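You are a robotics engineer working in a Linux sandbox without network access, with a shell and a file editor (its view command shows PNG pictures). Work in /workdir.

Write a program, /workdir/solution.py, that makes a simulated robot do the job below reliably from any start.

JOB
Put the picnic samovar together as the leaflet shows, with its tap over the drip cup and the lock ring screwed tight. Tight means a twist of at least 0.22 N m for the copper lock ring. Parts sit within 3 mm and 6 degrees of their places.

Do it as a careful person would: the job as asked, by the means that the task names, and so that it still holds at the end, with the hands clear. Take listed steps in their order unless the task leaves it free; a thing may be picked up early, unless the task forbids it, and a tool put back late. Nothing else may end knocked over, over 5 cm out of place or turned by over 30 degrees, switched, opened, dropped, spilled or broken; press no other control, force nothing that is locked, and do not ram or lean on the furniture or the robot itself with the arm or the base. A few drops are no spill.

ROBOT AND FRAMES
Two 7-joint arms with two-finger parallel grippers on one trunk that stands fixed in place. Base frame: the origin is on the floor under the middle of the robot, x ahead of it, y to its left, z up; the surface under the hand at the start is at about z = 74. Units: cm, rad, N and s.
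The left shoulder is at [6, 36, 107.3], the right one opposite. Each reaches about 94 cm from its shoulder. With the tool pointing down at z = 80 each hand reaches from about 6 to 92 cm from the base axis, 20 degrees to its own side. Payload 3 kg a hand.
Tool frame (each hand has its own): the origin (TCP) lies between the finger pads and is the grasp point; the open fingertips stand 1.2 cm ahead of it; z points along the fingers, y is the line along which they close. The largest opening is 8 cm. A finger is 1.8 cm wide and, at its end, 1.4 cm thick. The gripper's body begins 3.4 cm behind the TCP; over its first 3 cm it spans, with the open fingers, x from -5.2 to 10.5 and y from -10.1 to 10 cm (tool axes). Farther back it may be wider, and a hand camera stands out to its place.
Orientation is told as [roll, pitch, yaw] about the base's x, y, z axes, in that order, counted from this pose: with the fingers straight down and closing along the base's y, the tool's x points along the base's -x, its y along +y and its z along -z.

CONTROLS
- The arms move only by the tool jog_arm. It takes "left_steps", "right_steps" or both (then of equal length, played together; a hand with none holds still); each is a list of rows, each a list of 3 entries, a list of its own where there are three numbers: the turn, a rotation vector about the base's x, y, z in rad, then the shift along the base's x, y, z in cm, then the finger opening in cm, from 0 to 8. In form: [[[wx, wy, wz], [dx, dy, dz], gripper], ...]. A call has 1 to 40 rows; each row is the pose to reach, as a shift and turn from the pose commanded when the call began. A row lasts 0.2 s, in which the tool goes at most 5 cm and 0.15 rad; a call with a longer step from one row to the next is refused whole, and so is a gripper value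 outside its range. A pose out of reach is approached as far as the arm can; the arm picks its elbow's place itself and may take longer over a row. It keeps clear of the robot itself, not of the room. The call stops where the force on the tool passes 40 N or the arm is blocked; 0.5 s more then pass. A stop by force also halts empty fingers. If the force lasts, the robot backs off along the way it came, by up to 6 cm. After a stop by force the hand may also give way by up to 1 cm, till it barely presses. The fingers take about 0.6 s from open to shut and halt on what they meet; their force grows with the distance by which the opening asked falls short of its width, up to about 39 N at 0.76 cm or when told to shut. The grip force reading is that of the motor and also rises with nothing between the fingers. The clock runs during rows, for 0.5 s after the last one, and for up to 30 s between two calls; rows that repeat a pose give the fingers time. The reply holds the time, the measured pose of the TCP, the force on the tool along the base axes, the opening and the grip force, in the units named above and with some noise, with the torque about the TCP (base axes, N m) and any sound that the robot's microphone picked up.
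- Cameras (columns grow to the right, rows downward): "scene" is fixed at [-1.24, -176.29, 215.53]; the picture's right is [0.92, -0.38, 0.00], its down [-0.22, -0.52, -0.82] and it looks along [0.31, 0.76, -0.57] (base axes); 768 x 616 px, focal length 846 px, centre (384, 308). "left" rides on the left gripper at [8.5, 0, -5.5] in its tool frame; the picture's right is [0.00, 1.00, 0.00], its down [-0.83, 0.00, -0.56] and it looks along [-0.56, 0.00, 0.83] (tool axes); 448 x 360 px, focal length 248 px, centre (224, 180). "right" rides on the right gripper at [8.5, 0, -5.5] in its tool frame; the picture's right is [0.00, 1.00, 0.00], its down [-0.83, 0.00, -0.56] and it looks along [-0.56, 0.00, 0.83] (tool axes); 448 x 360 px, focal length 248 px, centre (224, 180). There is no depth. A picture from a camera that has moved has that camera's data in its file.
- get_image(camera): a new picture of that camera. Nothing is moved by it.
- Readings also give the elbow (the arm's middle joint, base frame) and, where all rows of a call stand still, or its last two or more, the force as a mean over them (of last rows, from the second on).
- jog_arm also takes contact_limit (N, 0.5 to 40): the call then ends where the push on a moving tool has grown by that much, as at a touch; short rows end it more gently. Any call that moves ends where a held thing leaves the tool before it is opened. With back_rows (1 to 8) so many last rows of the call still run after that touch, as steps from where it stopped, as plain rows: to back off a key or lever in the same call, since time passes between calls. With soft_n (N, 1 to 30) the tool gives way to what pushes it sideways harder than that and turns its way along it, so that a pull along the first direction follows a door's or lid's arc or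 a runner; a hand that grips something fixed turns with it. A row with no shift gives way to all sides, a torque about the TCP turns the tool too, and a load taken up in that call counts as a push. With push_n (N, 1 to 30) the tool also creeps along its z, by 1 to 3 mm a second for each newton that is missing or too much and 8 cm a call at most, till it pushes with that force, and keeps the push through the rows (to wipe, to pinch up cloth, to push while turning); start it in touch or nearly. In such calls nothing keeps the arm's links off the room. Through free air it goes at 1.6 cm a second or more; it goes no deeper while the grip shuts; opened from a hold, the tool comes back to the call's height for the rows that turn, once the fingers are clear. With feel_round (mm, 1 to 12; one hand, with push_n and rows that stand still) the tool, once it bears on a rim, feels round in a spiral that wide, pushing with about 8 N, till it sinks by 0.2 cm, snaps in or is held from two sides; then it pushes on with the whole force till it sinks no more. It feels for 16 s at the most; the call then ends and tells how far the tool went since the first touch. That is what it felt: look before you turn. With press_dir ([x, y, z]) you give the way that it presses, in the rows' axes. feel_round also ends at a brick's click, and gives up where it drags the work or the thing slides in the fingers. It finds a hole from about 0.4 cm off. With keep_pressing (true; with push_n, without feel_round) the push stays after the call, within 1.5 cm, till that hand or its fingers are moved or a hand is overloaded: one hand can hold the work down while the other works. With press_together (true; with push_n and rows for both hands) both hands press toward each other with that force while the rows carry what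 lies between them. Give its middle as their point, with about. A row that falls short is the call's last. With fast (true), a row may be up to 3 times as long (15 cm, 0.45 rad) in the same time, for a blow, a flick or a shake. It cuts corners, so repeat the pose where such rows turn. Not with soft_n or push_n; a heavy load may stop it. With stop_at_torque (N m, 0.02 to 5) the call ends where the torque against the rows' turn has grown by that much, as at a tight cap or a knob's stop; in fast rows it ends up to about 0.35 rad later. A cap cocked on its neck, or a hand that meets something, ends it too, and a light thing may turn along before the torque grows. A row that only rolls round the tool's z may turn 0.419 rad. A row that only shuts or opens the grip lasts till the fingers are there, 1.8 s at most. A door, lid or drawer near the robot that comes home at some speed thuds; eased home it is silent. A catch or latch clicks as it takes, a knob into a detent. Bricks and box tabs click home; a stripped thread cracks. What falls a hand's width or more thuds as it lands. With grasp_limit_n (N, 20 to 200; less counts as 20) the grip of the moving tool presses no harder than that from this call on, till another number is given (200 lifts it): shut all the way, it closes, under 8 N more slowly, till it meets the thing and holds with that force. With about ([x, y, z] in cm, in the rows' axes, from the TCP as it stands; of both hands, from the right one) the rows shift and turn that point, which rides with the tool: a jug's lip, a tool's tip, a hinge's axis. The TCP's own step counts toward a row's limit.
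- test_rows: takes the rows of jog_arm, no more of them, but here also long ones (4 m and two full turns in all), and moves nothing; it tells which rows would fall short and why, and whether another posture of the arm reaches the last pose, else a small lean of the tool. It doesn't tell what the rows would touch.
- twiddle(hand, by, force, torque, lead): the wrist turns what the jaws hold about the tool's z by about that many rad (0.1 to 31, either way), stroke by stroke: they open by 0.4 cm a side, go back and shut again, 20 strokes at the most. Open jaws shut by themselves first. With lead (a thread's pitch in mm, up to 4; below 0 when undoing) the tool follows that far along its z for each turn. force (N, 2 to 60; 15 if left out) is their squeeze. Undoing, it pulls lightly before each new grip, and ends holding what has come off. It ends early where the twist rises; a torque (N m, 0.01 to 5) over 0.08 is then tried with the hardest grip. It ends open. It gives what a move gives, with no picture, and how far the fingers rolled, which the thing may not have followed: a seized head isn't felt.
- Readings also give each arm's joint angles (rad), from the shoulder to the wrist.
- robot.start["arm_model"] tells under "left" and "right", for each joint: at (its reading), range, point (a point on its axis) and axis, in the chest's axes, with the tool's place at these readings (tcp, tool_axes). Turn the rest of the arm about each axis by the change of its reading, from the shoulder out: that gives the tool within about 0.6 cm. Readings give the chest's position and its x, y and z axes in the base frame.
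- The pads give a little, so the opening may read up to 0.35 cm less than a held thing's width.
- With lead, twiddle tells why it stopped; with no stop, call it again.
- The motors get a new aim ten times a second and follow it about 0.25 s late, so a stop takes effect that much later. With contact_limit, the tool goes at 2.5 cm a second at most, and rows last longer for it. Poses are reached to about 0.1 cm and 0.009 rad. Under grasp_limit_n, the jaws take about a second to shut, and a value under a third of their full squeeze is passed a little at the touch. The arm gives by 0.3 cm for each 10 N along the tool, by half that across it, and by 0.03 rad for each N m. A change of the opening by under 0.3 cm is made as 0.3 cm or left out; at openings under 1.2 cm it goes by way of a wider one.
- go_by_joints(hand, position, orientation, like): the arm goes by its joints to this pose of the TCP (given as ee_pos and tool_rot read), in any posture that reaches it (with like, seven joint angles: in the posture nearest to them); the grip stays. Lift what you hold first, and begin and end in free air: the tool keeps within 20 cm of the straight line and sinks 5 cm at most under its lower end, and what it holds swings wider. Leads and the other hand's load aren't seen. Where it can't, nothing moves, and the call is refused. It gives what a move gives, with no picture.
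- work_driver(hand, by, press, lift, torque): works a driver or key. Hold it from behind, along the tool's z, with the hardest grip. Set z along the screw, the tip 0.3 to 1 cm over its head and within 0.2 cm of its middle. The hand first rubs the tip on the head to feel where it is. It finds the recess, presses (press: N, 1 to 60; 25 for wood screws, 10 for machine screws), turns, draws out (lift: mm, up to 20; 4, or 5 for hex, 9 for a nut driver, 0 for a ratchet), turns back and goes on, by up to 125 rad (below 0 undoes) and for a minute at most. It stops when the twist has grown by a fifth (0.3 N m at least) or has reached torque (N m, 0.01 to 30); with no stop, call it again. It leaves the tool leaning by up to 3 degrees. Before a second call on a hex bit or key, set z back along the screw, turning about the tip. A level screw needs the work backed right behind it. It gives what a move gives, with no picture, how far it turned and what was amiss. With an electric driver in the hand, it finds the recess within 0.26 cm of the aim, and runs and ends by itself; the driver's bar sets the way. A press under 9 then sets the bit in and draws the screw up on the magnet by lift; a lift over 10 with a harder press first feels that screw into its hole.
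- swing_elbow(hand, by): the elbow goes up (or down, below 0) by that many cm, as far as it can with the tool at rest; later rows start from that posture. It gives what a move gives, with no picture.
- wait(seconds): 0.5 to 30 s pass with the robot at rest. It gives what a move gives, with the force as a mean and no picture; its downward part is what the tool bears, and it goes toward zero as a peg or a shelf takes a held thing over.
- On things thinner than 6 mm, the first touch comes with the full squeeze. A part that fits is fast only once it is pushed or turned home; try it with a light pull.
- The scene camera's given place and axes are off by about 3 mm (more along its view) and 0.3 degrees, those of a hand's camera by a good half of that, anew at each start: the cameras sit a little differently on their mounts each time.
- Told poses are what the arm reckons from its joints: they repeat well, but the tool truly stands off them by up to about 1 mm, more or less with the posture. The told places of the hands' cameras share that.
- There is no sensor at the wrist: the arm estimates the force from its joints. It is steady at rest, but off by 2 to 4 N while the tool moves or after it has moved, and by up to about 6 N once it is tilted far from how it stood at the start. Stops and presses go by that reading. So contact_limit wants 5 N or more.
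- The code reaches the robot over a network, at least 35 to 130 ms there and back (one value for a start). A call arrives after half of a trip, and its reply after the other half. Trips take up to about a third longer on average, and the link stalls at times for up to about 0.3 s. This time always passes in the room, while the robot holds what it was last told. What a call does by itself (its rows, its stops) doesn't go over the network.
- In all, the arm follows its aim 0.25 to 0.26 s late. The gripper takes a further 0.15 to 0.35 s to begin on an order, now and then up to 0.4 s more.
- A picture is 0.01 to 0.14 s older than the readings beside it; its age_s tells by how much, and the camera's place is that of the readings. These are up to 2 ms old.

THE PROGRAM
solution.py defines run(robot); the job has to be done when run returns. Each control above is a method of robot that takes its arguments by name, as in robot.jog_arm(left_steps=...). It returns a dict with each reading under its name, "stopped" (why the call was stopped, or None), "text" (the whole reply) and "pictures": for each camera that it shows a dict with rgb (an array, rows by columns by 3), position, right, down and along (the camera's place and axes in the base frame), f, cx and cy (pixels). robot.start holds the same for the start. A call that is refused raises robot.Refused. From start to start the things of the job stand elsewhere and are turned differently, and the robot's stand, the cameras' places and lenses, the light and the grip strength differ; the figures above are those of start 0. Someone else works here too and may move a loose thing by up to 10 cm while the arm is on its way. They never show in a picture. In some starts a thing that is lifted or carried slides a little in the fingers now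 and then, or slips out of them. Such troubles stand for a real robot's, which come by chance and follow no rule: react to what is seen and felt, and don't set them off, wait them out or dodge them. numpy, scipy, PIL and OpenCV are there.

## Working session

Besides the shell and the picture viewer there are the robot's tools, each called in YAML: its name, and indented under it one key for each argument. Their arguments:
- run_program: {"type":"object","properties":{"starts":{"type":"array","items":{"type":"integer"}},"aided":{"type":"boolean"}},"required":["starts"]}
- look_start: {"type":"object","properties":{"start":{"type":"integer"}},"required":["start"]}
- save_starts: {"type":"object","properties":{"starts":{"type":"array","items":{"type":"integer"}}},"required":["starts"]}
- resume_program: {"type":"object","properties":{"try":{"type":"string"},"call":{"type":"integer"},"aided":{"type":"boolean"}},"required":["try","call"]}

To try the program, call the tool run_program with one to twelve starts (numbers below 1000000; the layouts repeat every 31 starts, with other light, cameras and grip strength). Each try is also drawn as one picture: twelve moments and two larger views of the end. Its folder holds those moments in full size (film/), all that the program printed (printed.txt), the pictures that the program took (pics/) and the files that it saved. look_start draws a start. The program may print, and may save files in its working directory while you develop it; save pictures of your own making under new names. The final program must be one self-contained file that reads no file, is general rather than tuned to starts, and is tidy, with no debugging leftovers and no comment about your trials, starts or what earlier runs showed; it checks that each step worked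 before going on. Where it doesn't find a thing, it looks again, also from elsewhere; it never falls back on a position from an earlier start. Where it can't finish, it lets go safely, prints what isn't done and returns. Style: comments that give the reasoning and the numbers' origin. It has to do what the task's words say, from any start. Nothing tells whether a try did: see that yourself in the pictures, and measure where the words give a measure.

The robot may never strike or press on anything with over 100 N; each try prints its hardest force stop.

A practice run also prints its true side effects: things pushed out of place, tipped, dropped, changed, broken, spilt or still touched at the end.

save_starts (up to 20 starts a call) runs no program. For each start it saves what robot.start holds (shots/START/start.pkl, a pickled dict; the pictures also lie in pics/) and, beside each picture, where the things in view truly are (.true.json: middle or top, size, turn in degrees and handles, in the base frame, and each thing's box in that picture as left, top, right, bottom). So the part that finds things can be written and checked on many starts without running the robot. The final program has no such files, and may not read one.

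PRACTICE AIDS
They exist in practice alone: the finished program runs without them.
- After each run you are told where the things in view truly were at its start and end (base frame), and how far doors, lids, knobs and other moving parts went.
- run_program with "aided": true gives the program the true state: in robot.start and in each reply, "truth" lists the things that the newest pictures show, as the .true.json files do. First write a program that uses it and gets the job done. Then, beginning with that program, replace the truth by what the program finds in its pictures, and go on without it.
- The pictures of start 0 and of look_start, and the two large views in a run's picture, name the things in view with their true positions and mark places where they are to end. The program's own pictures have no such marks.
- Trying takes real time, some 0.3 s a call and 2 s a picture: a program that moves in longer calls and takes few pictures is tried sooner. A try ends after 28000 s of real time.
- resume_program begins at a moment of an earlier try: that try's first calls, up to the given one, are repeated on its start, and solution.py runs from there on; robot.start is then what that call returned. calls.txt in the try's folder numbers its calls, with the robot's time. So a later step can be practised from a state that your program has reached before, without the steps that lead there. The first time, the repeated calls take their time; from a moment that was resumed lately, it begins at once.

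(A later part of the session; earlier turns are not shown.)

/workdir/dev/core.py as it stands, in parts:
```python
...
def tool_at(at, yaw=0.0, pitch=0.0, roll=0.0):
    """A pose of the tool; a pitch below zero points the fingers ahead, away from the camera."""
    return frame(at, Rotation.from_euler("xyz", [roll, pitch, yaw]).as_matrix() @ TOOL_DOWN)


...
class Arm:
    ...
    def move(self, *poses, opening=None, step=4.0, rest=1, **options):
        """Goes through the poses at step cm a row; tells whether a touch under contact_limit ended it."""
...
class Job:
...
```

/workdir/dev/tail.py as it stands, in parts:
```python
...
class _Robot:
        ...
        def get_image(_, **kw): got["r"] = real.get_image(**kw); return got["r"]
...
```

```bash
cd /workdir && md5sum solution.py && ls runs/067_start141/pics | grep png | tr '\n' ' '; echo; ls runs/067_start141/film | tr '\n' ' '; echo; cat runs/067_start141/printed.txt | head -3; grep -n get_image runs/067_start141/calls.txt | awk '{print NR": "$1" "$2}' | sed 's/ [0-9]*:/ /' | sed -n 50,80p | tr '\n' ';'
```

```text
5665c7973a624c14014bcb8afb9589ab  solution.py
000_left.png 000_right.png 000_scene.png 003_right.png 007_left.png 013_left.png 020_right.png 022_right.png 025_right.png 039_right.png 046_left.png 048_left.png 051_left.png 057_left.png 059_left.png 065_left.png 073_right.png 075_right.png 077_right.png 084_right.png 087_right.png 093_right.png 101_left.png 103_left.png 105_left.png 112_left.png 114_left.png 120_left.png 124_left.png 126_left.png 128_left.png 134_left.png 136_left.png 144_left.png 147_left.png 149_left.png 152_left.png 158_left.png 160_left.png 168_left.png 171_left.png 178_right.png 180_right.png 182_right.png 189_right.png 191_right.png 197_right.png 203_left.png 206_left.png 208_left.png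 213_left.png 215_left.png 221_left.png 224_left.png 229_right.png 238_left.png 261_right.png 264_left.png 270_left.png 276_right.png 279_right.png 282_right.png 289_left.png 296_right.png 299_left.png 304_left.png 310_right.png 313_right.png 316_right.png 323_left.png 330_right.png 333_left.png 338_left.png 344_right.png 347_right.png 350_right.png 356_left.png 364_right.png 367_left.png 372_left.png 378_right.png 381_right.png 388_right.png 394_left.png 402_right.png 405_left.png 410_left.png 416_right.png 419_right.png 422_right.png 428_left.png 435_right.png 438_left.png 444_left.png 449_right.png 452_right.png 455_right.png 463_left.png 
00_0s.png 01_53s.png 02_76s.png 03_120s.png 04_150s.png 05_186s.png 06_235s.png 07_300s.png 08_374s.png 09_537s.png 10_696s.png 11_827s.png 
the fingers missed the lock ring; trying again
the tank is not to be seen in its seat; trying again
the tank is not to be seen in its seat; trying again
50: 189 337.8;51: 192 340.5;52: 197 350.8;53: 205 363.7;54: 226 410.4;55: 229 413.1;56: 234 419.2;57: 239 437.8;58: 242 441.5;59: 245 445.2;60: 251 460.9;61: 258 472.4;62: 261 475.1;63: 266 481.1;64: 271 514.7;65: 274 518.4;66: 277 522.1;67: 283 538.1;68: 290 547.9;69: 293 550.6;70: 298 556.6;71: 303 590.7;72: 306 594.4;73: 309 598.2;74: 315 613.2;75: 322 622.8;76: 325 625.5;77: 330 631.5;78: 335 666.9;79: 338 670.5;80: 345 681.7;
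```

View /workdir/runs/067_start141/film.png

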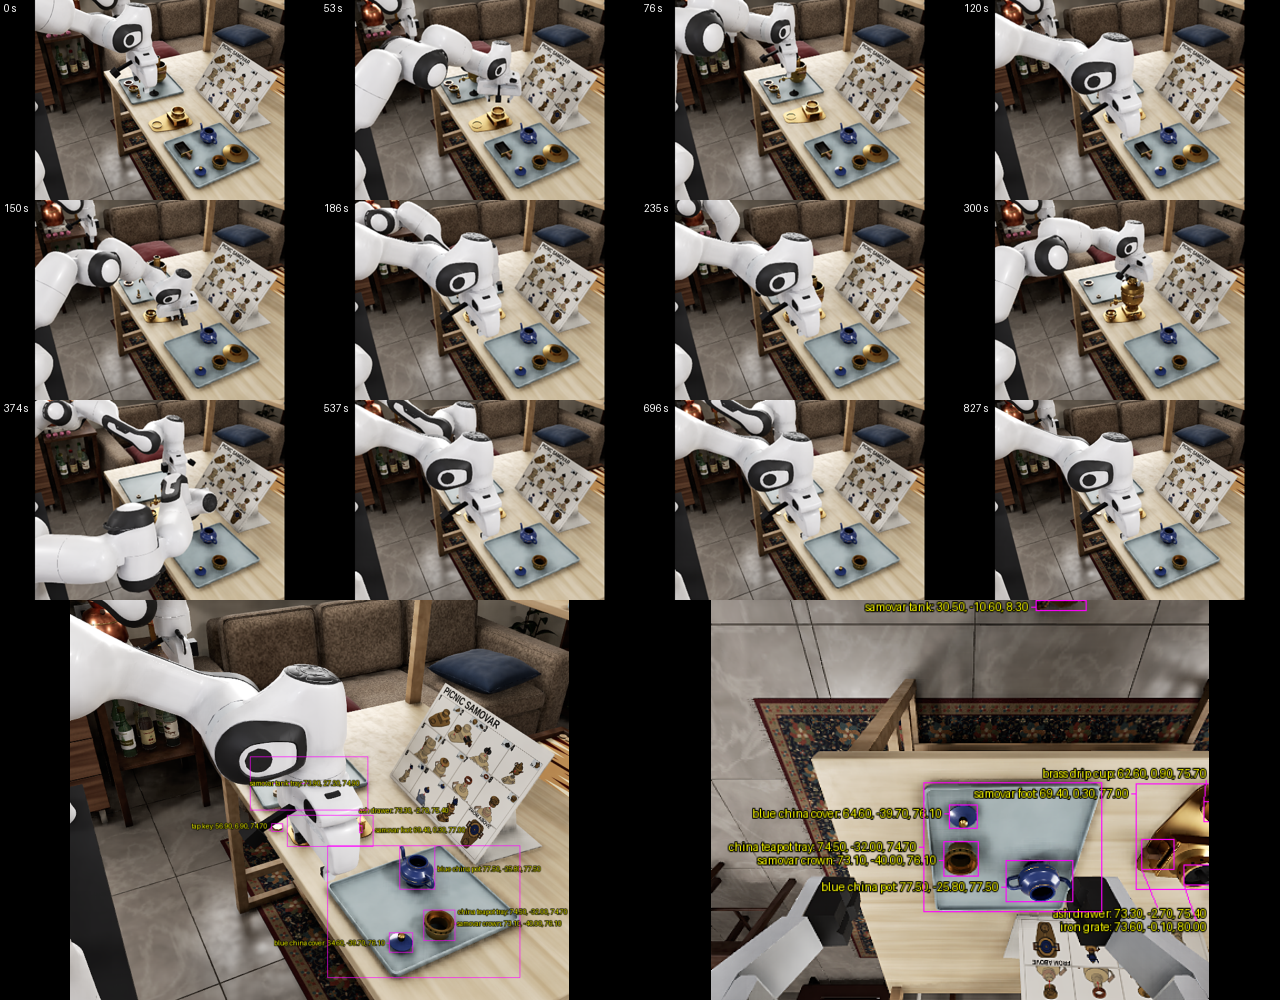

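```bash
cd /workdir && sed -n 196,228p runs/067_start141/calls.txt | awk '{printf "%s:%s %s; ", $1,$2,substr($4,1,3)}'; echo; echo; awk '/HOLD_TANK/{f=1} f{print; n++} n>42{exit}' $(ls -d runs/059_start*|head -1)/log.txt | grep -v "look\|fit" | cut -c1-200
```

```text
196:350.8 jog; 197:350.8 get; 198:352.2 jog; 199:354.4 jog; 200:356.0 jog; 201:357.6 jog; 202:359.1 jog; 203:362.6 jog; 204:363.6 jog; 205:363.7 get; 206:365.2 jog; 207:366.8 jog; 208:369.1 jog; 209:372.7 jog; 210:374.3 jog; 211:381.3 jog; 212:385.9 jog; 213:388.5 jog; 214:390.3 jog; 215:391.9 jog; 216:393.2 jog; 217:394.1 jog; 218:398.7 jog; 219:399.8 jog; 220:401.0 jog; 221:402.0 jog; 222:405.3 jog; 223:406.2 jog; 224:408.6 jog; 225:410.4 jog; 226:410.4 get; 227:412.1 jog; 228:413.1 jog; 

[195   324] HOLD_TANK right  
[196   328]   jog_ r 15  [71.11, -8.0, 92.44] [-0.002, -1.1, 1.351] F [0.3, 0.3, 2.1] w 7.97 0.1  
[197   329]   jog_ r 2  [71.09, -8.02, 91.5] [0.0, -1.101, 1.346] F [-1.0, 0.9, 3.4] w 7.97 0.0  
[199   330]   jog_ r 2  [71.71, -5.5, 90.16] [0.0, -1.101, 1.356] F [-0.4, -1.3, 2.0] w 7.97 0.1  
[200   332]   jog_ r 8 {'contact_limit': 8} [72.26, -2.84, 88.85] [0.0, -1.101, 1.356] F [1.3, -0.1, 0.4] w 7.97 0.0  
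[201   334]   jog_ r 3  [72.26, -2.86, 88.85] [0.0, -1.101, 1.348] F [-0.1, -0.9, 0.4] w 5.68 21.9  
[202   336]   jog_ r 9  [72.84, -2.87, 88.86] [0.0, -1.1, 1.419] F [1.7, -2.0, 1.0] w 5.67 21.8  
[203   338]   jog_ r 3  [72.84, -2.87, 88.86] [0.0, -1.1, 1.419] F [0.7, -1.2, 1.1] w 6.08 0.1  
[204   341]   jog_ l 12  [73.89, 4.8, 100.37] [0.009, 0.003, 0.894] F [-1.0, 1.8, 0.5] w 7.5 0.0  
[205   342]   jog_ l 2  [74.02, 4.8, 100.5] [-0.007, 0.002, 0.894] F [0.7, 0.1, 0.8] w 7.5 0.1  
[207   344]   jog_ l 4  [74.12, 4.89, 96.56] [0.0, -0.003, 0.894] F [-1.3, 0.3, -0.4] w 7.5 0.0  
[208   345]   jog_ l 6 {'contact_limit': 8} [74.12, 4.87, 94.38] [0.002, -0.003, 0.894] F [-1.1, -0.3, 2.1] w 7.5 0.1  
[209   348]   jog_ l 3 {'grasp_limit_n': 20} [74.09, 4.9, 94.38] [0.0, -0.002, 0.894] F [0.1, -1.9, 0.0] w 5.52 17.1  
[210   352]   jog_ l 15 {'fast': True, 'stop_at_torque': 0.5} [74.09, 4.86, 94.25] [0.002, 0.005, 3.079] F [-1.0, 0.5, 2.3] w 5.5 16.3  
[211   354]   jog_ l 3  [74.07, 4.88, 94.34] [0.002, 0.005, 3.079] F [-0.9, -0.9, 2.6] w 7.5 0.1  
[212   361]   jog_ l 32  [74.15, 4.85, 94.3] [-0.004, -0.002, 0.897] F [-1.4, 0.3, 0.6] w 7.5 0.1  
[213   364]   jog_ l 3 {'grasp_limit_n': 20} [74.12, 4.89, 94.29] [-0.004, 0.0, 0.895] F [-0.9, 0.8, 0.0] w 5.56 17.4  
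[214   368]   jog_ l 15 {'fast': True, 'stop_at_torque': 0.5} [74.07, 4.9, 94.16] [-0.002, 0.0, 3.077] F [0.0, 0.1, -0.2] w 5.56 17.2  
[215   370]   jog_ l 3  [74.08, 4.88, 94.26] [-0.002, 0.0, 3.077] F [0.1, -0.9, 1.3] w 7.46 0.1  
[216   377]   jog_ l 32  [74.08, 4.88, 94.12] [0.002, -0.003, 0.894] F [-0.1, 1.2, -0.9] w 7.46 0.2  
[217   380]   jog_ l 3 {'grasp_limit_n': 20} [74.12, 4.87, 94.14] [0.002, -0.003, 0.894] F [0.3, 0.2, -1.4] w 5.59 18.0  
[218   385]   jog_ l 15 {'fast': True, 'stop_at_torque': 0.5} [74.04, 4.99, 94.05] [0.007, 0.004, 3.075] F [-0.1, -1.5, 1.7] w 5.59 17.6  
[219   387]   jog_ l 3  [74.06, 4.97, 94.14] [0.005, 0.002, 3.075] F [-1.9, 0.4, -0.7] w 7.48 0.0  
[220   394]   jog_ l 32  [74.13, 4.85, 94.03] [-0.004, 0.001, 0.896] F [0.3, -0.9, -0.8] w 7.48 0.0  
[221   397]   jog_ l 3 {'grasp_limit_n': 20} [74.11, 4.86, 94.04] [-0.002, 0.001, 0.896] F [-0.2, -0.7, -1.4] w 5.54 17.1  
[222   400]   jog_ l 15 {'fast': True, 'stop_at_torque': 0.5} [74.14, 4.91, 93.91] [-0.002, -0.002, 3.077] F [1.0, 1.9, 0.0] w 5.54 16.9  
[223   402]   jog_ l 3  [74.13, 4.91, 93.92] [-0.002, -0.002, 3.077] F [0.0, 2.0, 0.4] w 7.55 0.0  
[224   409]   jog_ l 32  [74.03, 4.86, 93.87] [0.002, 0.002, 0.895] F [1.0, 0.2, 0.8] w 7.55 0.1  
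[225   411]   jog_ l 3 {'grasp_limit_n': 20} [74.04, 4.85, 93.86] [0.004, 0.002, 0.894] F [1.2, 0.8, 0.4] w 5.47 18.0  
[226   414]   jog_ l 6 {'fast': True, 'stop_at_torque': 0.5} [74.1, 4.96, 93.84] [0.0, -0.002, -0.555] F [-0.4, 1.8, -1.5] w 5.46 16.9  
[227   415]   jog_ l 3 {'grasp_limit_n': 20} [74.1, 4.96, 93.84] [0.0, -0.002, -0.555] F [-0.8, 1.8, -2.1] w 5.46 17.1  
[228   417]   jog_ l 40 {'stop_at_torque': 0.25} [74.11, 4.96, 93.85] [0.0, 0.0, -0.695] F [-1.9, 0.4, 0.7] w 5.45 16.8 stopped in row 5 (left hand): the torque grew by the amount asked; the commanded
[229   420]   jog_ l 12  [74.12, 4.96, 93.85] [0.0, 0.0, -0.775] F [0.3, -0.2, 2.4] w 5.45 16.1  
[230   422]   jog_ l 3  [74.12, 4.94, 93.76] [0.0, 0.0, -0.775] F [0.7, 0.6, 1.0] w 6.45 0.0  
[230   422] TWIST -0.02
[231   424]   jog_ l 3 {'grasp_limit_n': 20} [74.13, 4.94, 93.76] [0.0, 0.0, -0.775] F [1.1, 1.1, 0.9] w 5.45 18.5  
[232   430]   jog_ l 40 {'stop_at_torque': 0.25} [74.17, 4.94, 93.77] [0.0, 0.0, -1.813] F [0.0, 1.0, 0.0] w 5.4 21.6 stopped in row 29 (left hand): the torque grew by the amount asked; the commanded 
[233   433]   jog_ l 12  [74.18, 4.93, 93.75] [-0.002, 0.0, -1.871] F [2.9, -0.1, 1.1] w 5.4 21.8  
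[234   435]   jog_ l 3  [74.15, 4.87, 93.75] [-0.002, 0.0, -1.888] F [-0.3, 0.9, 0.0] w 6.5 0.1  
```

```bash
cd /workdir && python - <<'E'
import cv2,numpy as np
d='runs/067_start141/'
ims=[cv2.imread(d+f'pics/{n}.png')[::-1,::-1] for n in ('221_left','224_left','229_right','238_left','270_left')]
f=cv2.imread(d+'film/08_374s.png'); print(f.shape)
ims.append(cv2.resize(f,(448,360)))
cv2.imwrite('dev/a.png',np.vstack([np.hstack(ims[:3]),np.hstack(ims[3:])]))
E
```

```text
(400, 640, 3)
```

View /workdir/dev/a.png

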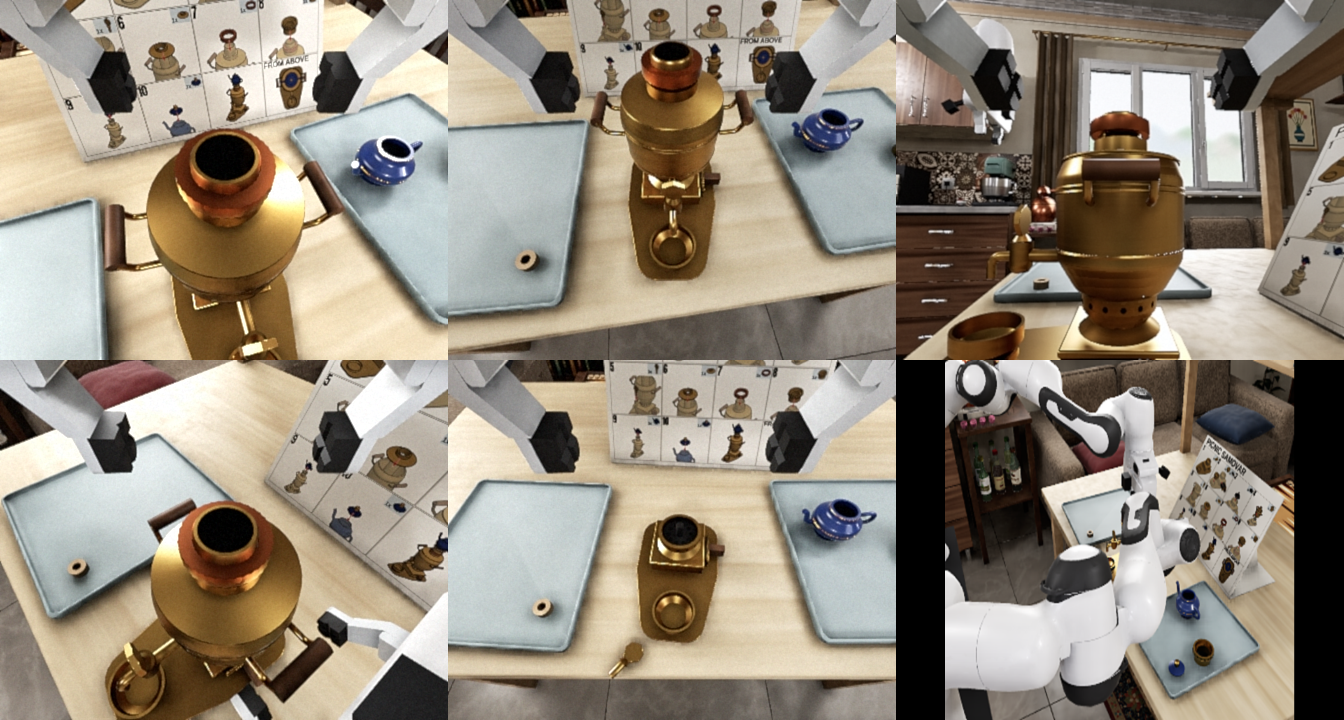

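```bash
cd /workdir && cat > dev/probe.py <<'E'
def run(robot):
    s = robot.start
    print(" | ".join(l for l in s["text"].split("\n") if l and not any(k in l for k in ("joint", "elbow", "chest")))[:900])
    for cam in ("left", "right"):
        r = robot.get_image(camera=cam)
    print([(o["name"].split()[-1], o["centre"], o["yaw"], o["tilt"]) for o in r["truth"] if o["name"] in ("samovar tank", "copper lock ring", "samovar foot", "tap key")])
E
cp dev/probe.py solution.py
```

```text
(no output)
```

resume_program:
  try: "067_start141"
  call: 212
  aided: true

```text
start 141: the program ran to its end; ended at 386 s after 2 calls; force stops 0; side effects: picnic samovar lid is still touched; picnic samovar tank is still touched; picture: runs/068_start141/film.png
truly, at the start (base frame, cm): samovar foot middle [68.9, -6.4, 77.0], turned -92.0 degrees; ash drawer middle [64.5, -27.6, 75.6], turned -89.0 degrees; samovar tank middle [77.2, 31.0, 82.5], turned -93.0 degrees; iron grate middle [72.4, 18.8, 76.0], turned -93.0 degrees; samovar ring lid middle [83.1, -37.9, 75.9], turned -89.0 degrees; tap key middle [63.4, 19.3, 77.2], turned -93.0 degrees; brass drip cup middle [63.3, 26.3, 75.9], turned -93.0 degrees; samovar crown middle [73.1, -40.0, 76.1], turned -89.0 degrees; blue china cover middle [64.6, -39.7, 76.1], turned -89.0 degrees; blue china pot middle [77.5, -25.8, 77.5], turned -89.0 degrees; copper lock ring middle [63.5, 34.8, 75.2], turned -93.0 degrees; samovar tank tray middle [73.9, 27.2, 74.9], turned -93.0 degrees; china teapot tray middle [74.5, -32.0, 74.7], turned -89.0 degrees
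truly, at the end (base frame, cm): samovar foot middle [69.4, 0.3, 77.0], turned -95.0 degrees; ash drawer middle [73.3, -2.7, 75.4], turned -96.0 degrees; samovar tank middle [67.8, 2.1, 86.4], turned -119.0 degrees; iron grate middle [73.6, -0.1, 80.0], turned -126.0 degrees; samovar ring lid middle [68.2, 1.6, 91.3], turned -79.0 degrees; tap key middle [64.7, 4.1, 81.4], turned -109.0 degrees; brass drip cup middle [62.8, 0.9, 75.7], turned -173.0 degrees; samovar crown middle [73.1, -40.0, 76.1], turned -89.0 degrees; blue china cover middle [64.6, -39.7, 76.1], turned -89.0 degrees; blue china pot middle [77.5, -25.8, 77.5], turned -89.0 degrees; copper lock ring middle [67.2, 2.0, 93.5], turned -36.0 degrees; china teapot tray middle [74.5, -32.0, 74.7], turned -89.0 degrees; samovar leaflet middle [104.3, -7.2, 87.3], turned -94.0 degrees; samovar tank tray middle [73.9, 27.2, 74.9], turned -93.0 degrees
time: 385.9 | left_ee_pos: [73.32, -0.38, 94.58] | left_tool_rot: [-0.005, 0.004, 0.833] | left_contact_force: [-1.9, 0.6, 4.3] | left_mean force: [-2.12, 1.21, 4.16] | left_torque: [-0.03, 0.13, 0.04] | left_width: 0.0 | left_gripper_force: 17.9 | right_ee_pos: [72.59, -8.06, 88.83] | right_tool_rot: [-0.007, -1.098, 1.501] | right_contact_force: [2.1, -0.4, -1.8] | right_mean force: [1.89, 0.15, -1.91] | right_torque: [0.13, -0.05, 0.03] | right_width: 6.15 | right_gripper_force: 0.1
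[('foot', [69.4, 0.3, 77.0], -95.0, 0), ('tank', [67.8, 2.1, 86.4], -119.0, 28), ('key', [64.7, 4.1, 81.4], -109.0, 30), ('ring', [67.2, 2.0, 93.5], -36.0, 28)]
```

resume_program:
  try: "067_start141"
  call: 213
  aided: true

```text
start 141: the program ran to its end; ended at 389 s after 2 calls; force stops 0; side effects: picnic samovar tank on the floor; picnic samovar lid on the floor; picnic samovar ring on the floor; picture: runs/069_start141/film.png
truly, at the start (base frame, cm): samovar foot middle [68.9, -6.4, 77.0], turned -92.0 degrees; ash drawer middle [64.5, -27.6, 75.6], turned -89.0 degrees; samovar tank middle [77.2, 31.0, 82.5], turned -93.0 degrees; iron grate middle [72.4, 18.8, 76.0], turned -93.0 degrees; samovar ring lid middle [83.1, -37.9, 75.9], turned -89.0 degrees; tap key middle [63.4, 19.3, 77.2], turned -93.0 degrees; brass drip cup middle [63.3, 26.3, 75.9], turned -93.0 degrees; samovar crown middle [73.1, -40.0, 76.1], turned -89.0 degrees; blue china cover middle [64.6, -39.7, 76.1], turned -89.0 degrees; blue china pot middle [77.5, -25.8, 77.5], turned -89.0 degrees; copper lock ring middle [63.5, 34.8, 75.2], turned -93.0 degrees; samovar tank tray middle [73.9, 27.2, 74.9], turned -93.0 degrees; china teapot tray middle [74.5, -32.0, 74.7], turned -89.0 degrees
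truly, at the end (base frame, cm): samovar foot middle [69.4, 0.3, 77.0], turned -95.0 degrees; ash drawer middle [73.3, -2.7, 75.4], turned -96.0 degrees; iron grate middle [73.6, -0.1, 80.0], turned -126.0 degrees; tap key middle [56.9, 6.9, 74.7], turned 48.0 degrees; brass drip cup middle [62.6, 0.9, 75.7], turned -171.0 degrees; samovar crown middle [73.1, -40.0, 76.1], turned -89.0 degrees; blue china cover middle [64.6, -39.7, 76.1], turned -89.0 degrees; blue china pot middle [77.5, -25.8, 77.5], turned -89.0 degrees; china teapot tray middle [74.5, -32.0, 74.7], turned -89.0 degrees; samovar leaflet middle [104.3, -7.2, 87.3], turned -94.0 degrees; samovar tank tray middle [73.9, 27.2, 74.9], turned -93.0 degrees
time: 388.5 | left_ee_pos: [73.25, -0.39, 94.56] | left_tool_rot: [-0.004, 0.004, 0.831] | left_contact_force: [-0.7, -1.1, -1.4] | left_mean force: [-0.85, -0.88, -1.47] | left_torque: [0.03, 0.07, 0.1] | left_width: 7.53 | left_gripper_force: 0.0 | right_ee_pos: [72.59, -8.01, 88.83] | right_tool_rot: [-0.005, -1.098, 1.497] | right_contact_force: [1.1, 1.5, -1.5] | right_mean force: [1.11, 1.59, -1.47] | right_torque: [0.2, -0.05, -0.04] | right_width: 6.15 | right_gripper_force: 0.1 | heard: thud, thud
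[('foot', [69.4, 0.3, 77.0], -95.0, 0), ('tank', [31.5, -11.1, 8.2], 154.0, 87), ('key', [56.9, 6.9, 74.7], 48.0, 99), ('ring', [27.8, -16.6, 5.8], 160.0, 87)]
```

resume_program:
  try: "067_start141"
  call: 211
  aided: true

```text
start 141: the program ran to its end; ended at 382 s after 2 calls; force stops 0; side effects: picnic samovar lid is still touched; picture: runs/070_start141/film.png
truly, at the start (base frame, cm): samovar foot middle [68.9, -6.4, 77.0], turned -92.0 degrees; ash drawer middle [64.5, -27.6, 75.6], turned -89.0 degrees; samovar tank middle [77.2, 31.0, 82.5], turned -93.0 degrees; iron grate middle [72.4, 18.8, 76.0], turned -93.0 degrees; samovar ring lid middle [83.1, -37.9, 75.9], turned -89.0 degrees; tap key middle [63.4, 19.3, 77.2], turned -93.0 degrees; brass drip cup middle [63.3, 26.3, 75.9], turned -93.0 degrees; samovar crown middle [73.1, -40.0, 76.1], turned -89.0 degrees; blue china cover middle [64.6, -39.7, 76.1], turned -89.0 degrees; blue china pot middle [77.5, -25.8, 77.5], turned -89.0 degrees; copper lock ring middle [63.5, 34.8, 75.2], turned -93.0 degrees; samovar tank tray middle [73.9, 27.2, 74.9], turned -93.0 degrees; china teapot tray middle [74.5, -32.0, 74.7], turned -89.0 degrees
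truly, at the end (base frame, cm): samovar foot middle [69.4, 0.3, 77.0], turned -95.0 degrees; ash drawer middle [73.3, -2.7, 75.4], turned -96.0 degrees; samovar tank middle [66.3, 1.9, 85.6], turned -106.0 degrees; iron grate middle [73.6, -0.1, 80.0], turned -126.0 degrees; samovar ring lid middle [65.9, 2.0, 90.5], turned -67.0 degrees; tap key middle [63.7, 2.7, 79.9], turned -97.0 degrees; brass drip cup middle [62.8, 1.1, 75.9], turned -174.0 degrees; samovar crown middle [73.1, -40.0, 76.1], turned -89.0 degrees; blue china cover middle [64.6, -39.7, 76.1], turned -89.0 degrees; blue china pot middle [77.5, -25.8, 77.5], turned -89.0 degrees; copper lock ring middle [64.5, 2.4, 92.4], turned -22.0 degrees; china teapot tray middle [74.5, -32.0, 74.7], turned -89.0 degrees; samovar leaflet middle [104.3, -7.2, 87.3], turned -94.0 degrees; samovar tank tray middle [73.9, 27.2, 74.9], turned -93.0 degrees
time: 381.3 | left_ee_pos: [73.28, -0.44, 94.52] | left_tool_rot: [0.002, 0.005, 0.831] | left_contact_force: [-2.5, 0.1, 2.9] | left_torque: [0.2, 0.11, 0.13] | left_width: 7.5 | left_gripper_force: 1.1 | right_ee_pos: [72.58, -8.02, 88.85] | right_tool_rot: [-0.005, -1.098, 1.498] | right_contact_force: [1.6, 0.9, -1.6] | right_torque: [0.2, -0.19, 0.04] | right_width: 6.15 | right_gripper_force: 0.0
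[('foot', [69.4, 0.3, 77.0], -95.0, 0), ('tank', [66.3, 1.9, 85.6], -106.0, 39), ('key', [63.7, 2.7, 79.9], -97.0, 41), ('ring', [64.5, 2.4, 92.4], -22.0, 39)]
```

resume_program:
  try: "067_start141"
  call: 209
  aided: true

```text
start 141: the program ran to its end; ended at 373 s after 2 calls; force stops 0; side effects: picnic samovar ring is still touched; picnic samovar tank is still touched; picture: runs/071_start141/film.png
truly, at the start (base frame, cm): samovar foot middle [68.9, -6.4, 77.0], turned -92.0 degrees; ash drawer middle [64.5, -27.6, 75.6], turned -89.0 degrees; samovar tank middle [77.2, 31.0, 82.5], turned -93.0 degrees; iron grate middle [72.4, 18.8, 76.0], turned -93.0 degrees; samovar ring lid middle [83.1, -37.9, 75.9], turned -89.0 degrees; tap key middle [63.4, 19.3, 77.2], turned -93.0 degrees; brass drip cup middle [63.3, 26.3, 75.9], turned -93.0 degrees; samovar crown middle [73.1, -40.0, 76.1], turned -89.0 degrees; blue china cover middle [64.6, -39.7, 76.1], turned -89.0 degrees; blue china pot middle [77.5, -25.8, 77.5], turned -89.0 degrees; copper lock ring middle [63.5, 34.8, 75.2], turned -93.0 degrees; samovar tank tray middle [73.9, 27.2, 74.9], turned -93.0 degrees; china teapot tray middle [74.5, -32.0, 74.7], turned -89.0 degrees
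truly, at the end (base frame, cm): samovar foot middle [69.0, 0.3, 77.0], turned -98.0 degrees; samovar tank middle [70.4, 0.0, 87.1], turned -97.0 degrees; samovar ring lid middle [73.3, -0.4, 91.2], turned -52.0 degrees; tap key middle [64.8, 0.7, 84.4], turned -98.0 degrees; brass drip cup middle [62.4, 1.1, 75.7], turned -175.0 degrees; samovar crown middle [73.1, -40.0, 76.1], turned -89.0 degrees; blue china cover middle [64.6, -39.7, 76.1], turned -89.0 degrees; blue china pot middle [77.5, -25.8, 77.5], turned -89.0 degrees; copper lock ring middle [73.3, -0.3, 93.6], turned 12.0 degrees; china teapot tray middle [74.5, -32.0, 74.7], turned -89.0 degrees; samovar leaflet middle [104.3, -7.2, 87.3], turned -94.0 degrees; samovar tank tray middle [73.9, 27.2, 74.9], turned -93.0 degrees
time: 372.7 | left_ee_pos: [73.22, -0.34, 94.33] | left_tool_rot: [0.0, 0.004, 3.018] | left_contact_force: [-2.3, -2.2, -2.1] | left_torque: [0.19, -0.11, 0.11] | left_width: 5.49 | left_gripper_force: 18.1 | right_ee_pos: [72.58, -8.01, 88.85] | right_tool_rot: [-0.005, -1.098, 1.498] | right_contact_force: [1.2, 1.0, -1.0] | right_torque: [0.15, -0.09, 0.16] | right_width: 6.15 | right_gripper_force: 0.1
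[('foot', [69.0, 0.3, 77.0], -98.0, 0), ('tank', [70.4, 0.0, 87.1], -97.0, 0), ('key', [64.8, 0.7, 84.4], -98.0, 0), ('ring', [73.3, -0.3, 93.6], 12.0, 0)]
```

```bash
cd /workdir && cat > dev/probe2.py <<'E'

def run(robot):
    np.set_printoptions(precision=2, suppress=True)
    job = Job(robot); arm = job.arms[0]
    def show(r):
        t = robot.get_image(camera="left")["truth"]
        print(r["left_ee_pos"], r["left_tool_rot"], r["left_contact_force"], r["left_width"], r["left_joint angles"], r["right_contact_force"],
              [(o["name"].split()[-1], o["centre"], o["yaw"], o["tilt"]) for o in t if o["name"] in ("samovar tank", "copper lock ring")])
    show(robot.start); arm.opening = 7.5
    read = arm.read; last = []
    arm.read = lambda r: (last.append(r), read(r))[1]
    for yaw in np.linspace(-3.265, 0.831, 9)[1:]:
        arm.move(tool_at((73.28, -0.4, 94.45), yaw), step=4.5); show(last[-1])
E
cat dev/core.py dev/probe2.py > solution.py
```

```text
(no output)
```

resume_program:
  try: "067_start141"
  call: 210
  aided: true

```text
start 141: the program ran to its end; ended at 388 s after 17 calls; force stops 0; side effects: none; picture: runs/072_start141/film.png
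truly, at the start (base frame, cm): samovar foot middle [68.9, -6.4, 77.0], turned -92.0 degrees; ash drawer middle [64.5, -27.6, 75.6], turned -89.0 degrees; samovar tank middle [77.2, 31.0, 82.5], turned -93.0 degrees; iron grate middle [72.4, 18.8, 76.0], turned -93.0 degrees; samovar ring lid middle [83.1, -37.9, 75.9], turned -89.0 degrees; tap key middle [63.4, 19.3, 77.2], turned -93.0 degrees; brass drip cup middle [63.3, 26.3, 75.9], turned -93.0 degrees; samovar crown middle [73.1, -40.0, 76.1], turned -89.0 degrees; blue china cover middle [64.6, -39.7, 76.1], turned -89.0 degrees; blue china pot middle [77.5, -25.8, 77.5], turned -89.0 degrees; copper lock ring middle [63.5, 34.8, 75.2], turned -93.0 degrees; samovar tank tray middle [73.9, 27.2, 74.9], turned -93.0 degrees; china teapot tray middle [74.5, -32.0, 74.7], turned -89.0 degrees
truly, at the end (base frame, cm): samovar foot middle [69.1, 0.3, 77.0], turned -97.0 degrees; ash drawer middle [73.0, -2.8, 75.4], turned -97.0 degrees; samovar tank middle [70.5, 0.0, 87.1], turned -94.0 degrees; samovar ring lid middle [73.4, -0.2, 91.2], turned -51.0 degrees; tap key middle [64.9, 0.5, 84.4], turned -106.0 degrees; brass drip cup middle [62.5, 0.9, 75.7], turned -175.0 degrees; samovar crown middle [73.1, -40.0, 76.1], turned -89.0 degrees; blue china cover middle [64.6, -39.7, 76.1], turned -89.0 degrees; blue china pot middle [77.5, -25.8, 77.5], turned -89.0 degrees; copper lock ring middle [73.4, -0.2, 93.6], turned 23.0 degrees; china teapot tray middle [74.5, -32.0, 74.7], turned -89.0 degrees; samovar leaflet middle [104.3, -7.2, 87.3], turned -94.0 degrees; samovar tank tray middle [73.9, 27.2, 74.9], turned -93.0 degrees
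[73.22, -0.34, 94.33] [0.0, 0.004, 3.018] [-1.5, -1.7, -2.2] 7.47 [0.113, 0.941, 0.646, 1.115, -0.539, 1.243, -2.546] [1.4, 0.7, -0.9] [('tank', [70.4, 0.0, 87.1], -97.0, 0), ('ring', [73.3, -0.3, 93.6], 12.0, 0)]
[73.27, -0.45, 94.45] [0.002, 0.002, -2.75] [-0.6, 0.3, -1.3] 7.47 [0.159, 0.92, 0.565, 1.108, -0.469, 1.232, -2.058] [1.2, 0.6, -0.9] [('tank', [70.4, 0.0, 87.1], -97.0, 0), ('ring', [73.3, -0.3, 93.6], 12.0, 0)]
[73.31, -0.38, 94.49] [-0.006, -0.005, -2.248] [-2.1, -0.8, -1.3] 7.47 [0.202, 0.906, 0.489, 1.096, -0.398, 1.232, -1.587] [1.5, 0.8, -0.9] [('tank', [70.4, 0.0, 87.1], -97.0, 0), ('ring', [73.3, -0.3, 93.6], 12.0, 0)]
[73.27, -0.38, 94.44] [0.0, 0.001, -1.721] [0.5, -0.6, -1.8] 7.47 [0.25, 0.881, 0.403, 1.114, -0.332, 1.206, -1.084] [1.8, 0.7, -1.0] [('tank', [70.4, 0.0, 87.1], -97.0, 0), ('ring', [73.3, -0.3, 93.6], 12.0, 0)]
[73.28, -0.42, 94.49] [0.0, 0.0, -1.22] [-0.2, -1.1, -1.7] 7.47 [0.298, 0.867, 0.321, 1.115, -0.262, 1.197, -0.613] [1.9, 0.6, -1.0] [('tank', [70.4, 0.0, 87.1], -97.0, 0), ('ring', [73.3, -0.3, 93.6], 12.0, 0)]
[73.31, -0.36, 94.39] [-0.002, 0.0, -0.703] [-1.0, -0.8, -0.8] 7.47 [0.347, 0.857, 0.237, 1.117, -0.192, 1.189, -0.126] [1.9, 0.8, -0.9] [('tank', [70.4, 0.0, 87.1], -97.0, 0), ('ring', [73.3, -0.3, 93.6], 12.0, 0)]
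[73.26, -0.49, 94.43] [0.004, 0.002, -0.197] [0.1, 0.6, -1.3] 7.47 [0.403, 0.85, 0.154, 1.115, -0.127, 1.187, 0.356] [2.0, 0.3, -1.3] [('tank', [70.5, 0.0, 87.1], -94.0, 0), ('ring', [73.4, -0.2, 93.6], 23.0, 0)]
[73.28, -0.42, 94.51] [0.004, 0.002, 0.318] [-0.1, -0.1, -1.1] 7.47 [0.454, 0.846, 0.07, 1.114, -0.058, 1.187, 0.838] [2.1, 0.3, -1.1] [('tank', [70.5, 0.0, 87.1], -94.0, 0), ('ring', [73.4, -0.2, 93.6], 23.0, 0)]
[73.29, -0.36, 94.4] [-0.003, -0.002, 0.836] [-0.3, -1.6, -1.0] 7.47 [0.506, 0.838, -0.016, 1.129, 0.012, 1.171, 1.326] [2.0, 0.3, -1.1] [('tank', [70.5, 0.0, 87.1], -94.0, 0), ('ring', [73.4, -0.2, 93.6], 23.0, 0)]
```

```bash
cd /workdir && cat > dev/probe2.py <<'E'

def run(robot):
    np.set_printoptions(precision=2, suppress=True)
    job = Job(robot); arm = job.arms[0]; old = [None]
    def show(r, cam="left"):
        t = robot.get_image(camera=cam)["truth"]
        now = [(o["name"].split()[-1], o["centre"], o["yaw"], o["tilt"]) for o in t if o["name"] in ("samovar tank", "copper lock ring")]
        extra = [l for l in r["text"].split("\n") if l and not l.startswith(("left", "right", "chest", "time"))]
        print(r["time"], r["left_ee_pos"], r["left_tool_rot"][2], r["left_contact_force"], r["left_width"], r["right_contact_force"], now if now != old[0] else "", *extra); old[0] = now
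    arm.opening = 7.5
    read = arm.read; last = []
    arm.read = lambda r: (last.append(r), read(r))[1]
    at = (73.28, -0.42, 94.4)
    arm.move(*(tool_at(at, y) for y in (-2.5, -1.7, -0.8)), step=4.5); show(last[-1])
    for yaw in np.arange(-0.7, 0.05, 0.05):
        arm.move(tool_at(at, yaw), step=4.5); show(last[-1])
    robot.get_image(camera="scene"); robot.get_image(camera="right")
E
cat dev/core.py dev/probe2.py > solution.py; cat dev/jolts.py | head -30 | cut -c1-200
```

```text
import sys,re
for f in sys.argv[1:]:
    last=None
    for l in open(f):
        y={m[1]:(float(m[3]),eval(m[2])) for m in re.finditer(r'(\w+)=(\[.*?\]) y(-?\d+)',l)}
        if not {'key','tank','cup','foot'}<=set(y): continue
        s=(y['key'][0]-y['tank'][0],y['cup'][0]-y['foot'][0],y['cup'][1][2]*10)
        if last is None or max(abs(a-b) for a,b in zip(s,last))>=2 or l[:4] not in('shut',) and l[0]!=' ': print(l.strip()[:260]); last=s
    print(l.strip()[:260])
```

resume_program:
  try: "067_start141"
  call: 210
  aided: true

```text
start 141: the program ran to its end; ended at 395 s after 34 calls; force stops 0; side effects: picnic samovar tank is still touched; picture: runs/073_start141/film.png
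truly, at the start (base frame, cm): samovar foot middle [68.9, -6.4, 77.0], turned -92.0 degrees; ash drawer middle [64.5, -27.6, 75.6], turned -89.0 degrees; samovar tank middle [77.2, 31.0, 82.5], turned -93.0 degrees; iron grate middle [72.4, 18.8, 76.0], turned -93.0 degrees; samovar ring lid middle [83.1, -37.9, 75.9], turned -89.0 degrees; tap key middle [63.4, 19.3, 77.2], turned -93.0 degrees; brass drip cup middle [63.3, 26.3, 75.9], turned -93.0 degrees; samovar crown middle [73.1, -40.0, 76.1], turned -89.0 degrees; blue china cover middle [64.6, -39.7, 76.1], turned -89.0 degrees; blue china pot middle [77.5, -25.8, 77.5], turned -89.0 degrees; copper lock ring middle [63.5, 34.8, 75.2], turned -93.0 degrees; samovar tank tray middle [73.9, 27.2, 74.9], turned -93.0 degrees; china teapot tray middle [74.5, -32.0, 74.7], turned -89.0 degrees
truly, at the end (base frame, cm): samovar foot middle [69.1, 0.2, 77.0], turned -97.0 degrees; ash drawer middle [73.0, -2.9, 75.4], turned -98.0 degrees; samovar tank middle [71.3, 1.0, 87.5], turned -108.0 degrees; samovar ring lid middle [74.2, 0.4, 91.5], turned -59.0 degrees; tap key middle [65.7, 2.6, 85.2], turned -116.0 degrees; brass drip cup middle [62.6, 1.0, 75.7], turned -176.0 degrees; samovar crown middle [73.1, -40.0, 76.1], turned -89.0 degrees; blue china cover middle [64.6, -39.7, 76.1], turned -89.0 degrees; blue china pot middle [77.5, -25.8, 77.5], turned -89.0 degrees; copper lock ring middle [74.5, 0.5, 93.8], turned -4.0 degrees; china teapot tray middle [74.5, -32.0, 74.7], turned -89.0 degrees; samovar leaflet middle [104.3, -7.2, 87.3], turned -94.0 degrees; samovar tank tray middle [73.9, 27.2, 74.9], turned -93.0 degrees
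378.9 [73.35, -0.43, 94.42] -0.801 [-0.9, -1.6, -1.7] 7.47 [2.1, 0.5, -1.3] [('tank', [70.4, 0.0, 87.1], -97.0, 0), ('ring', [73.3, -0.3, 93.6], 12.0, 0)]
380.0 [73.21, -0.41, 94.39] -0.7 [0.1, -1.2, -1.0] 7.47 [1.6, 0.6, -1.0] 
381.1 [73.31, -0.43, 94.39] -0.651 [0.0, -1.1, -1.2] 7.47 [1.8, 0.7, -1.0] 
382.1 [73.31, -0.43, 94.4] -0.602 [-0.2, -0.7, -1.2] 7.47 [2.0, 0.7, -1.1] 
383.2 [73.27, -0.51, 94.4] -0.55 [-0.3, -1.2, -1.8] 7.47 [1.8, 0.6, -1.1] 
384.2 [73.25, -0.34, 94.35] -0.499 [0.6, -0.8, -1.3] 7.47 [1.8, 0.7, -1.1] 
385.3 [73.28, -0.47, 94.5] -0.454 [-0.2, -1.8, -1.8] 7.47 [1.8, 0.7, -1.1] 
386.4 [73.27, -0.33, 94.36] -0.391 [-0.8, -1.0, -1.2] 7.47 [1.8, 0.6, -1.1] 
387.4 [73.3, -0.48, 94.39] -0.358 [-0.5, -1.3, -1.8] 7.47 [1.8, 0.7, -0.9] 
388.5 [73.25, -0.44, 94.45] -0.3 [-1.1, -1.4, -0.8] 7.47 [1.9, 1.1, -1.3] 
389.6 [73.26, -0.42, 94.3] -0.244 [0.2, -1.1, -0.1] 7.47 [1.8, 0.9, -1.1] 
390.6 [73.28, -0.4, 94.43] -0.204 [0.8, -1.2, -0.2] 7.47 [1.8, 0.9, -1.2] 
391.7 [73.39, -0.42, 94.43] -0.15 [-1.5, 0.3, -1.4] 7.5 [-1.0, 0.2, -3.4] [('tank', [71.3, 1.0, 87.6], -109.0, 6), ('ring', [74.6, 0.4, 93.8], -5.0, 6)]
392.7 [73.19, -0.4, 94.42] -0.101 [-0.2, 0.4, -1.3] 7.5 [-0.8, 0.3, -3.0] [('tank', [71.3, 1.0, 87.5], -109.0, 6), ('ring', [74.5, 0.5, 93.8], -4.0, 6)]
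393.8 [73.29, -0.47, 94.4] -0.046 [-0.4, 0.2, -1.1] 7.5 [-0.8, 0.5, -2.9] [('tank', [71.3, 1.0, 87.5], -108.0, 6), ('ring', [74.5, 0.5, 93.8], -4.0, 6)]
394.9 [73.32, -0.39, 94.41] -0.002 [-0.9, -1.4, -1.7] 7.47 [-0.6, 1.0, -2.2]
```

```bash
cd /workdir && cat > dev/probe2.py <<'E'

def run(robot):
    job = Job(robot); arm = job.arms[0]
    def state():
        t = robot.get_image(camera="left")["truth"]
        return [(o["name"].split()[-1], o["centre"], o["yaw"], o["tilt"]) for o in t if o["name"] in ("samovar tank", "copper lock ring")]
    arm.opening = 7.5
    def at(h, yaw): return tool_at((73.28, -0.42, 94.4 + h), yaw)
    arm.move(at(3, -3.265), step=1.5)
    arm.move(*(at(3, y) for y in (-2.5, -1.7, -0.8, -0.35)), step=4.5); old = state(); print(old)
    for h, opening in ((3, 7.5), (2.2, 7.5), (1.6, 7.5), (1.1, 8), (1.1, 7.5), (0.6, 8), (0.6, 7.5), (0.3, 8), (0.3, 7.5), (0, 8), (0, 7.5), (0, 7.5), (0, 7.5)):
        arm.move(at(h, -0.35), opening=opening, step=1, rest=3)
        arm.move(at(h, 0), at(h, -0.35), step=0.6)
        now = state(); print(h, opening, "same" if now == old else now)
        if now != old: break
E
cat dev/core.py dev/probe2.py > solution.py
```

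```text
(no output)
```

resume_program:
  try: "067_start141"
  call: 210
  aided: true

```text
start 141: the program ran to its end; ended at 516 s after 47 calls; force stops 0; side effects: none; picture: runs/074_start141/film.png
truly, at the start (base frame, cm): samovar foot middle [68.9, -6.4, 77.0], turned -92.0 degrees; ash drawer middle [64.5, -27.6, 75.6], turned -89.0 degrees; samovar tank middle [77.2, 31.0, 82.5], turned -93.0 degrees; iron grate middle [72.4, 18.8, 76.0], turned -93.0 degrees; samovar ring lid middle [83.1, -37.9, 75.9], turned -89.0 degrees; tap key middle [63.4, 19.3, 77.2], turned -93.0 degrees; brass drip cup middle [63.3, 26.3, 75.9], turned -93.0 degrees; samovar crown middle [73.1, -40.0, 76.1], turned -89.0 degrees; blue china cover middle [64.6, -39.7, 76.1], turned -89.0 degrees; blue china pot middle [77.5, -25.8, 77.5], turned -89.0 degrees; copper lock ring middle [63.5, 34.8, 75.2], turned -93.0 degrees; samovar tank tray middle [73.9, 27.2, 74.9], turned -93.0 degrees; china teapot tray middle [74.5, -32.0, 74.7], turned -89.0 degrees
truly, at the end (base frame, cm): samovar foot middle [69.0, 0.3, 77.0], turned -98.0 degrees; samovar tank middle [70.4, 0.0, 87.1], turned -97.0 degrees; samovar ring lid middle [73.3, -0.4, 91.2], turned -52.0 degrees; tap key middle [64.8, 0.7, 84.4], turned -98.0 degrees; brass drip cup middle [62.4, 1.1, 75.7], turned -175.0 degrees; samovar crown middle [73.1, -40.0, 76.1], turned -89.0 degrees; blue china cover middle [64.6, -39.7, 76.1], turned -89.0 degrees; blue china pot middle [77.5, -25.8, 77.5], turned -89.0 degrees; copper lock ring middle [73.3, -0.3, 93.6], turned 12.0 degrees; china teapot tray middle [74.5, -32.0, 74.7], turned -89.0 degrees; samovar leaflet middle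 [104.3, -7.2, 87.3], turned -94.0 degrees; samovar tank tray middle [73.9, 27.2, 74.9], turned -93.0 degrees
[('tank', [70.4, 0.0, 87.1], -97.0, 0), ('ring', [73.3, -0.3, 93.6], 12.0, 0)]
3 7.5 same
2.2 7.5 same
1.6 7.5 same
1.1 8 same
1.1 7.5 same
0.6 8 same
0.6 7.5 same
0.3 8 same
0.3 7.5 same
0 8 same
0 7.5 same
0 7.5 same
0 7.5 same
```

```bash
cd /workdir && cat > dev/probe2.py <<'E'

def run(robot):
    job = Job(robot); arm, right = job.arms
    def state():
        t = robot.get_image(camera="left")["truth"]
        return [(o["name"].split()[-1], o["centre"], o["yaw"], o["tilt"]) for o in t if o["name"] in ("samovar tank", "copper lock ring")]
    arm.opening = 7.5; H = 0
    def at(yaw): return tool_at((73.28, -0.42, 94.4 + H), yaw)
    #VAR
    arm.move(*(at(y) for y in (-2.5, -1.7, -0.8, -0.35)), step=4.5); old = state(); print(old)
    for k in range(4):
        arm.move(at(0), at(-0.35), step=0.6)
        now = state(); print(k, "same" if now == old else now)
        if now != old: break
E
cat dev/core.py dev/probe2.py > solution.py
```

```text
(no output)
```

resume_program:
  try: "067_start141"
  call: 210
  aided: true

```text
start 141: the program ran to its end; ended at 416 s after 12 calls; force stops 0; side effects: none; picture: runs/075_start141/film.png
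truly, at the start (base frame, cm): samovar foot middle [68.9, -6.4, 77.0], turned -92.0 degrees; ash drawer middle [64.5, -27.6, 75.6], turned -89.0 degrees; samovar tank middle [77.2, 31.0, 82.5], turned -93.0 degrees; iron grate middle [72.4, 18.8, 76.0], turned -93.0 degrees; samovar ring lid middle [83.1, -37.9, 75.9], turned -89.0 degrees; tap key middle [63.4, 19.3, 77.2], turned -93.0 degrees; brass drip cup middle [63.3, 26.3, 75.9], turned -93.0 degrees; samovar crown middle [73.1, -40.0, 76.1], turned -89.0 degrees; blue china cover middle [64.6, -39.7, 76.1], turned -89.0 degrees; blue china pot middle [77.5, -25.8, 77.5], turned -89.0 degrees; copper lock ring middle [63.5, 34.8, 75.2], turned -93.0 degrees; samovar tank tray middle [73.9, 27.2, 74.9], turned -93.0 degrees; china teapot tray middle [74.5, -32.0, 74.7], turned -89.0 degrees
truly, at the end (base frame, cm): samovar foot middle [69.0, 0.3, 77.0], turned -98.0 degrees; samovar tank middle [70.5, 0.2, 87.1], turned -97.0 degrees; samovar ring lid middle [73.4, -0.2, 91.2], turned -52.0 degrees; tap key middle [64.9, 0.9, 84.4], turned -103.0 degrees; brass drip cup middle [62.4, 1.1, 75.7], turned -175.0 degrees; samovar crown middle [73.1, -40.0, 76.1], turned -89.0 degrees; blue china cover middle [64.6, -39.7, 76.1], turned -89.0 degrees; blue china pot middle [77.5, -25.8, 77.5], turned -89.0 degrees; copper lock ring middle [73.3, -0.2, 93.6], turned 12.0 degrees; china teapot tray middle [74.5, -32.0, 74.7], turned -89.0 degrees; samovar leaflet middle [104.3, -7.2, 87.3], turned -94.0 degrees; samovar tank tray middle [73.9, 27.2, 74.9], turned -93.0 degrees
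[('tank', [70.5, 0.2, 87.1], -97.0, 0), ('ring', [73.3, -0.2, 93.6], 12.0, 0)]
0 same
1 same
2 same
3 same
```

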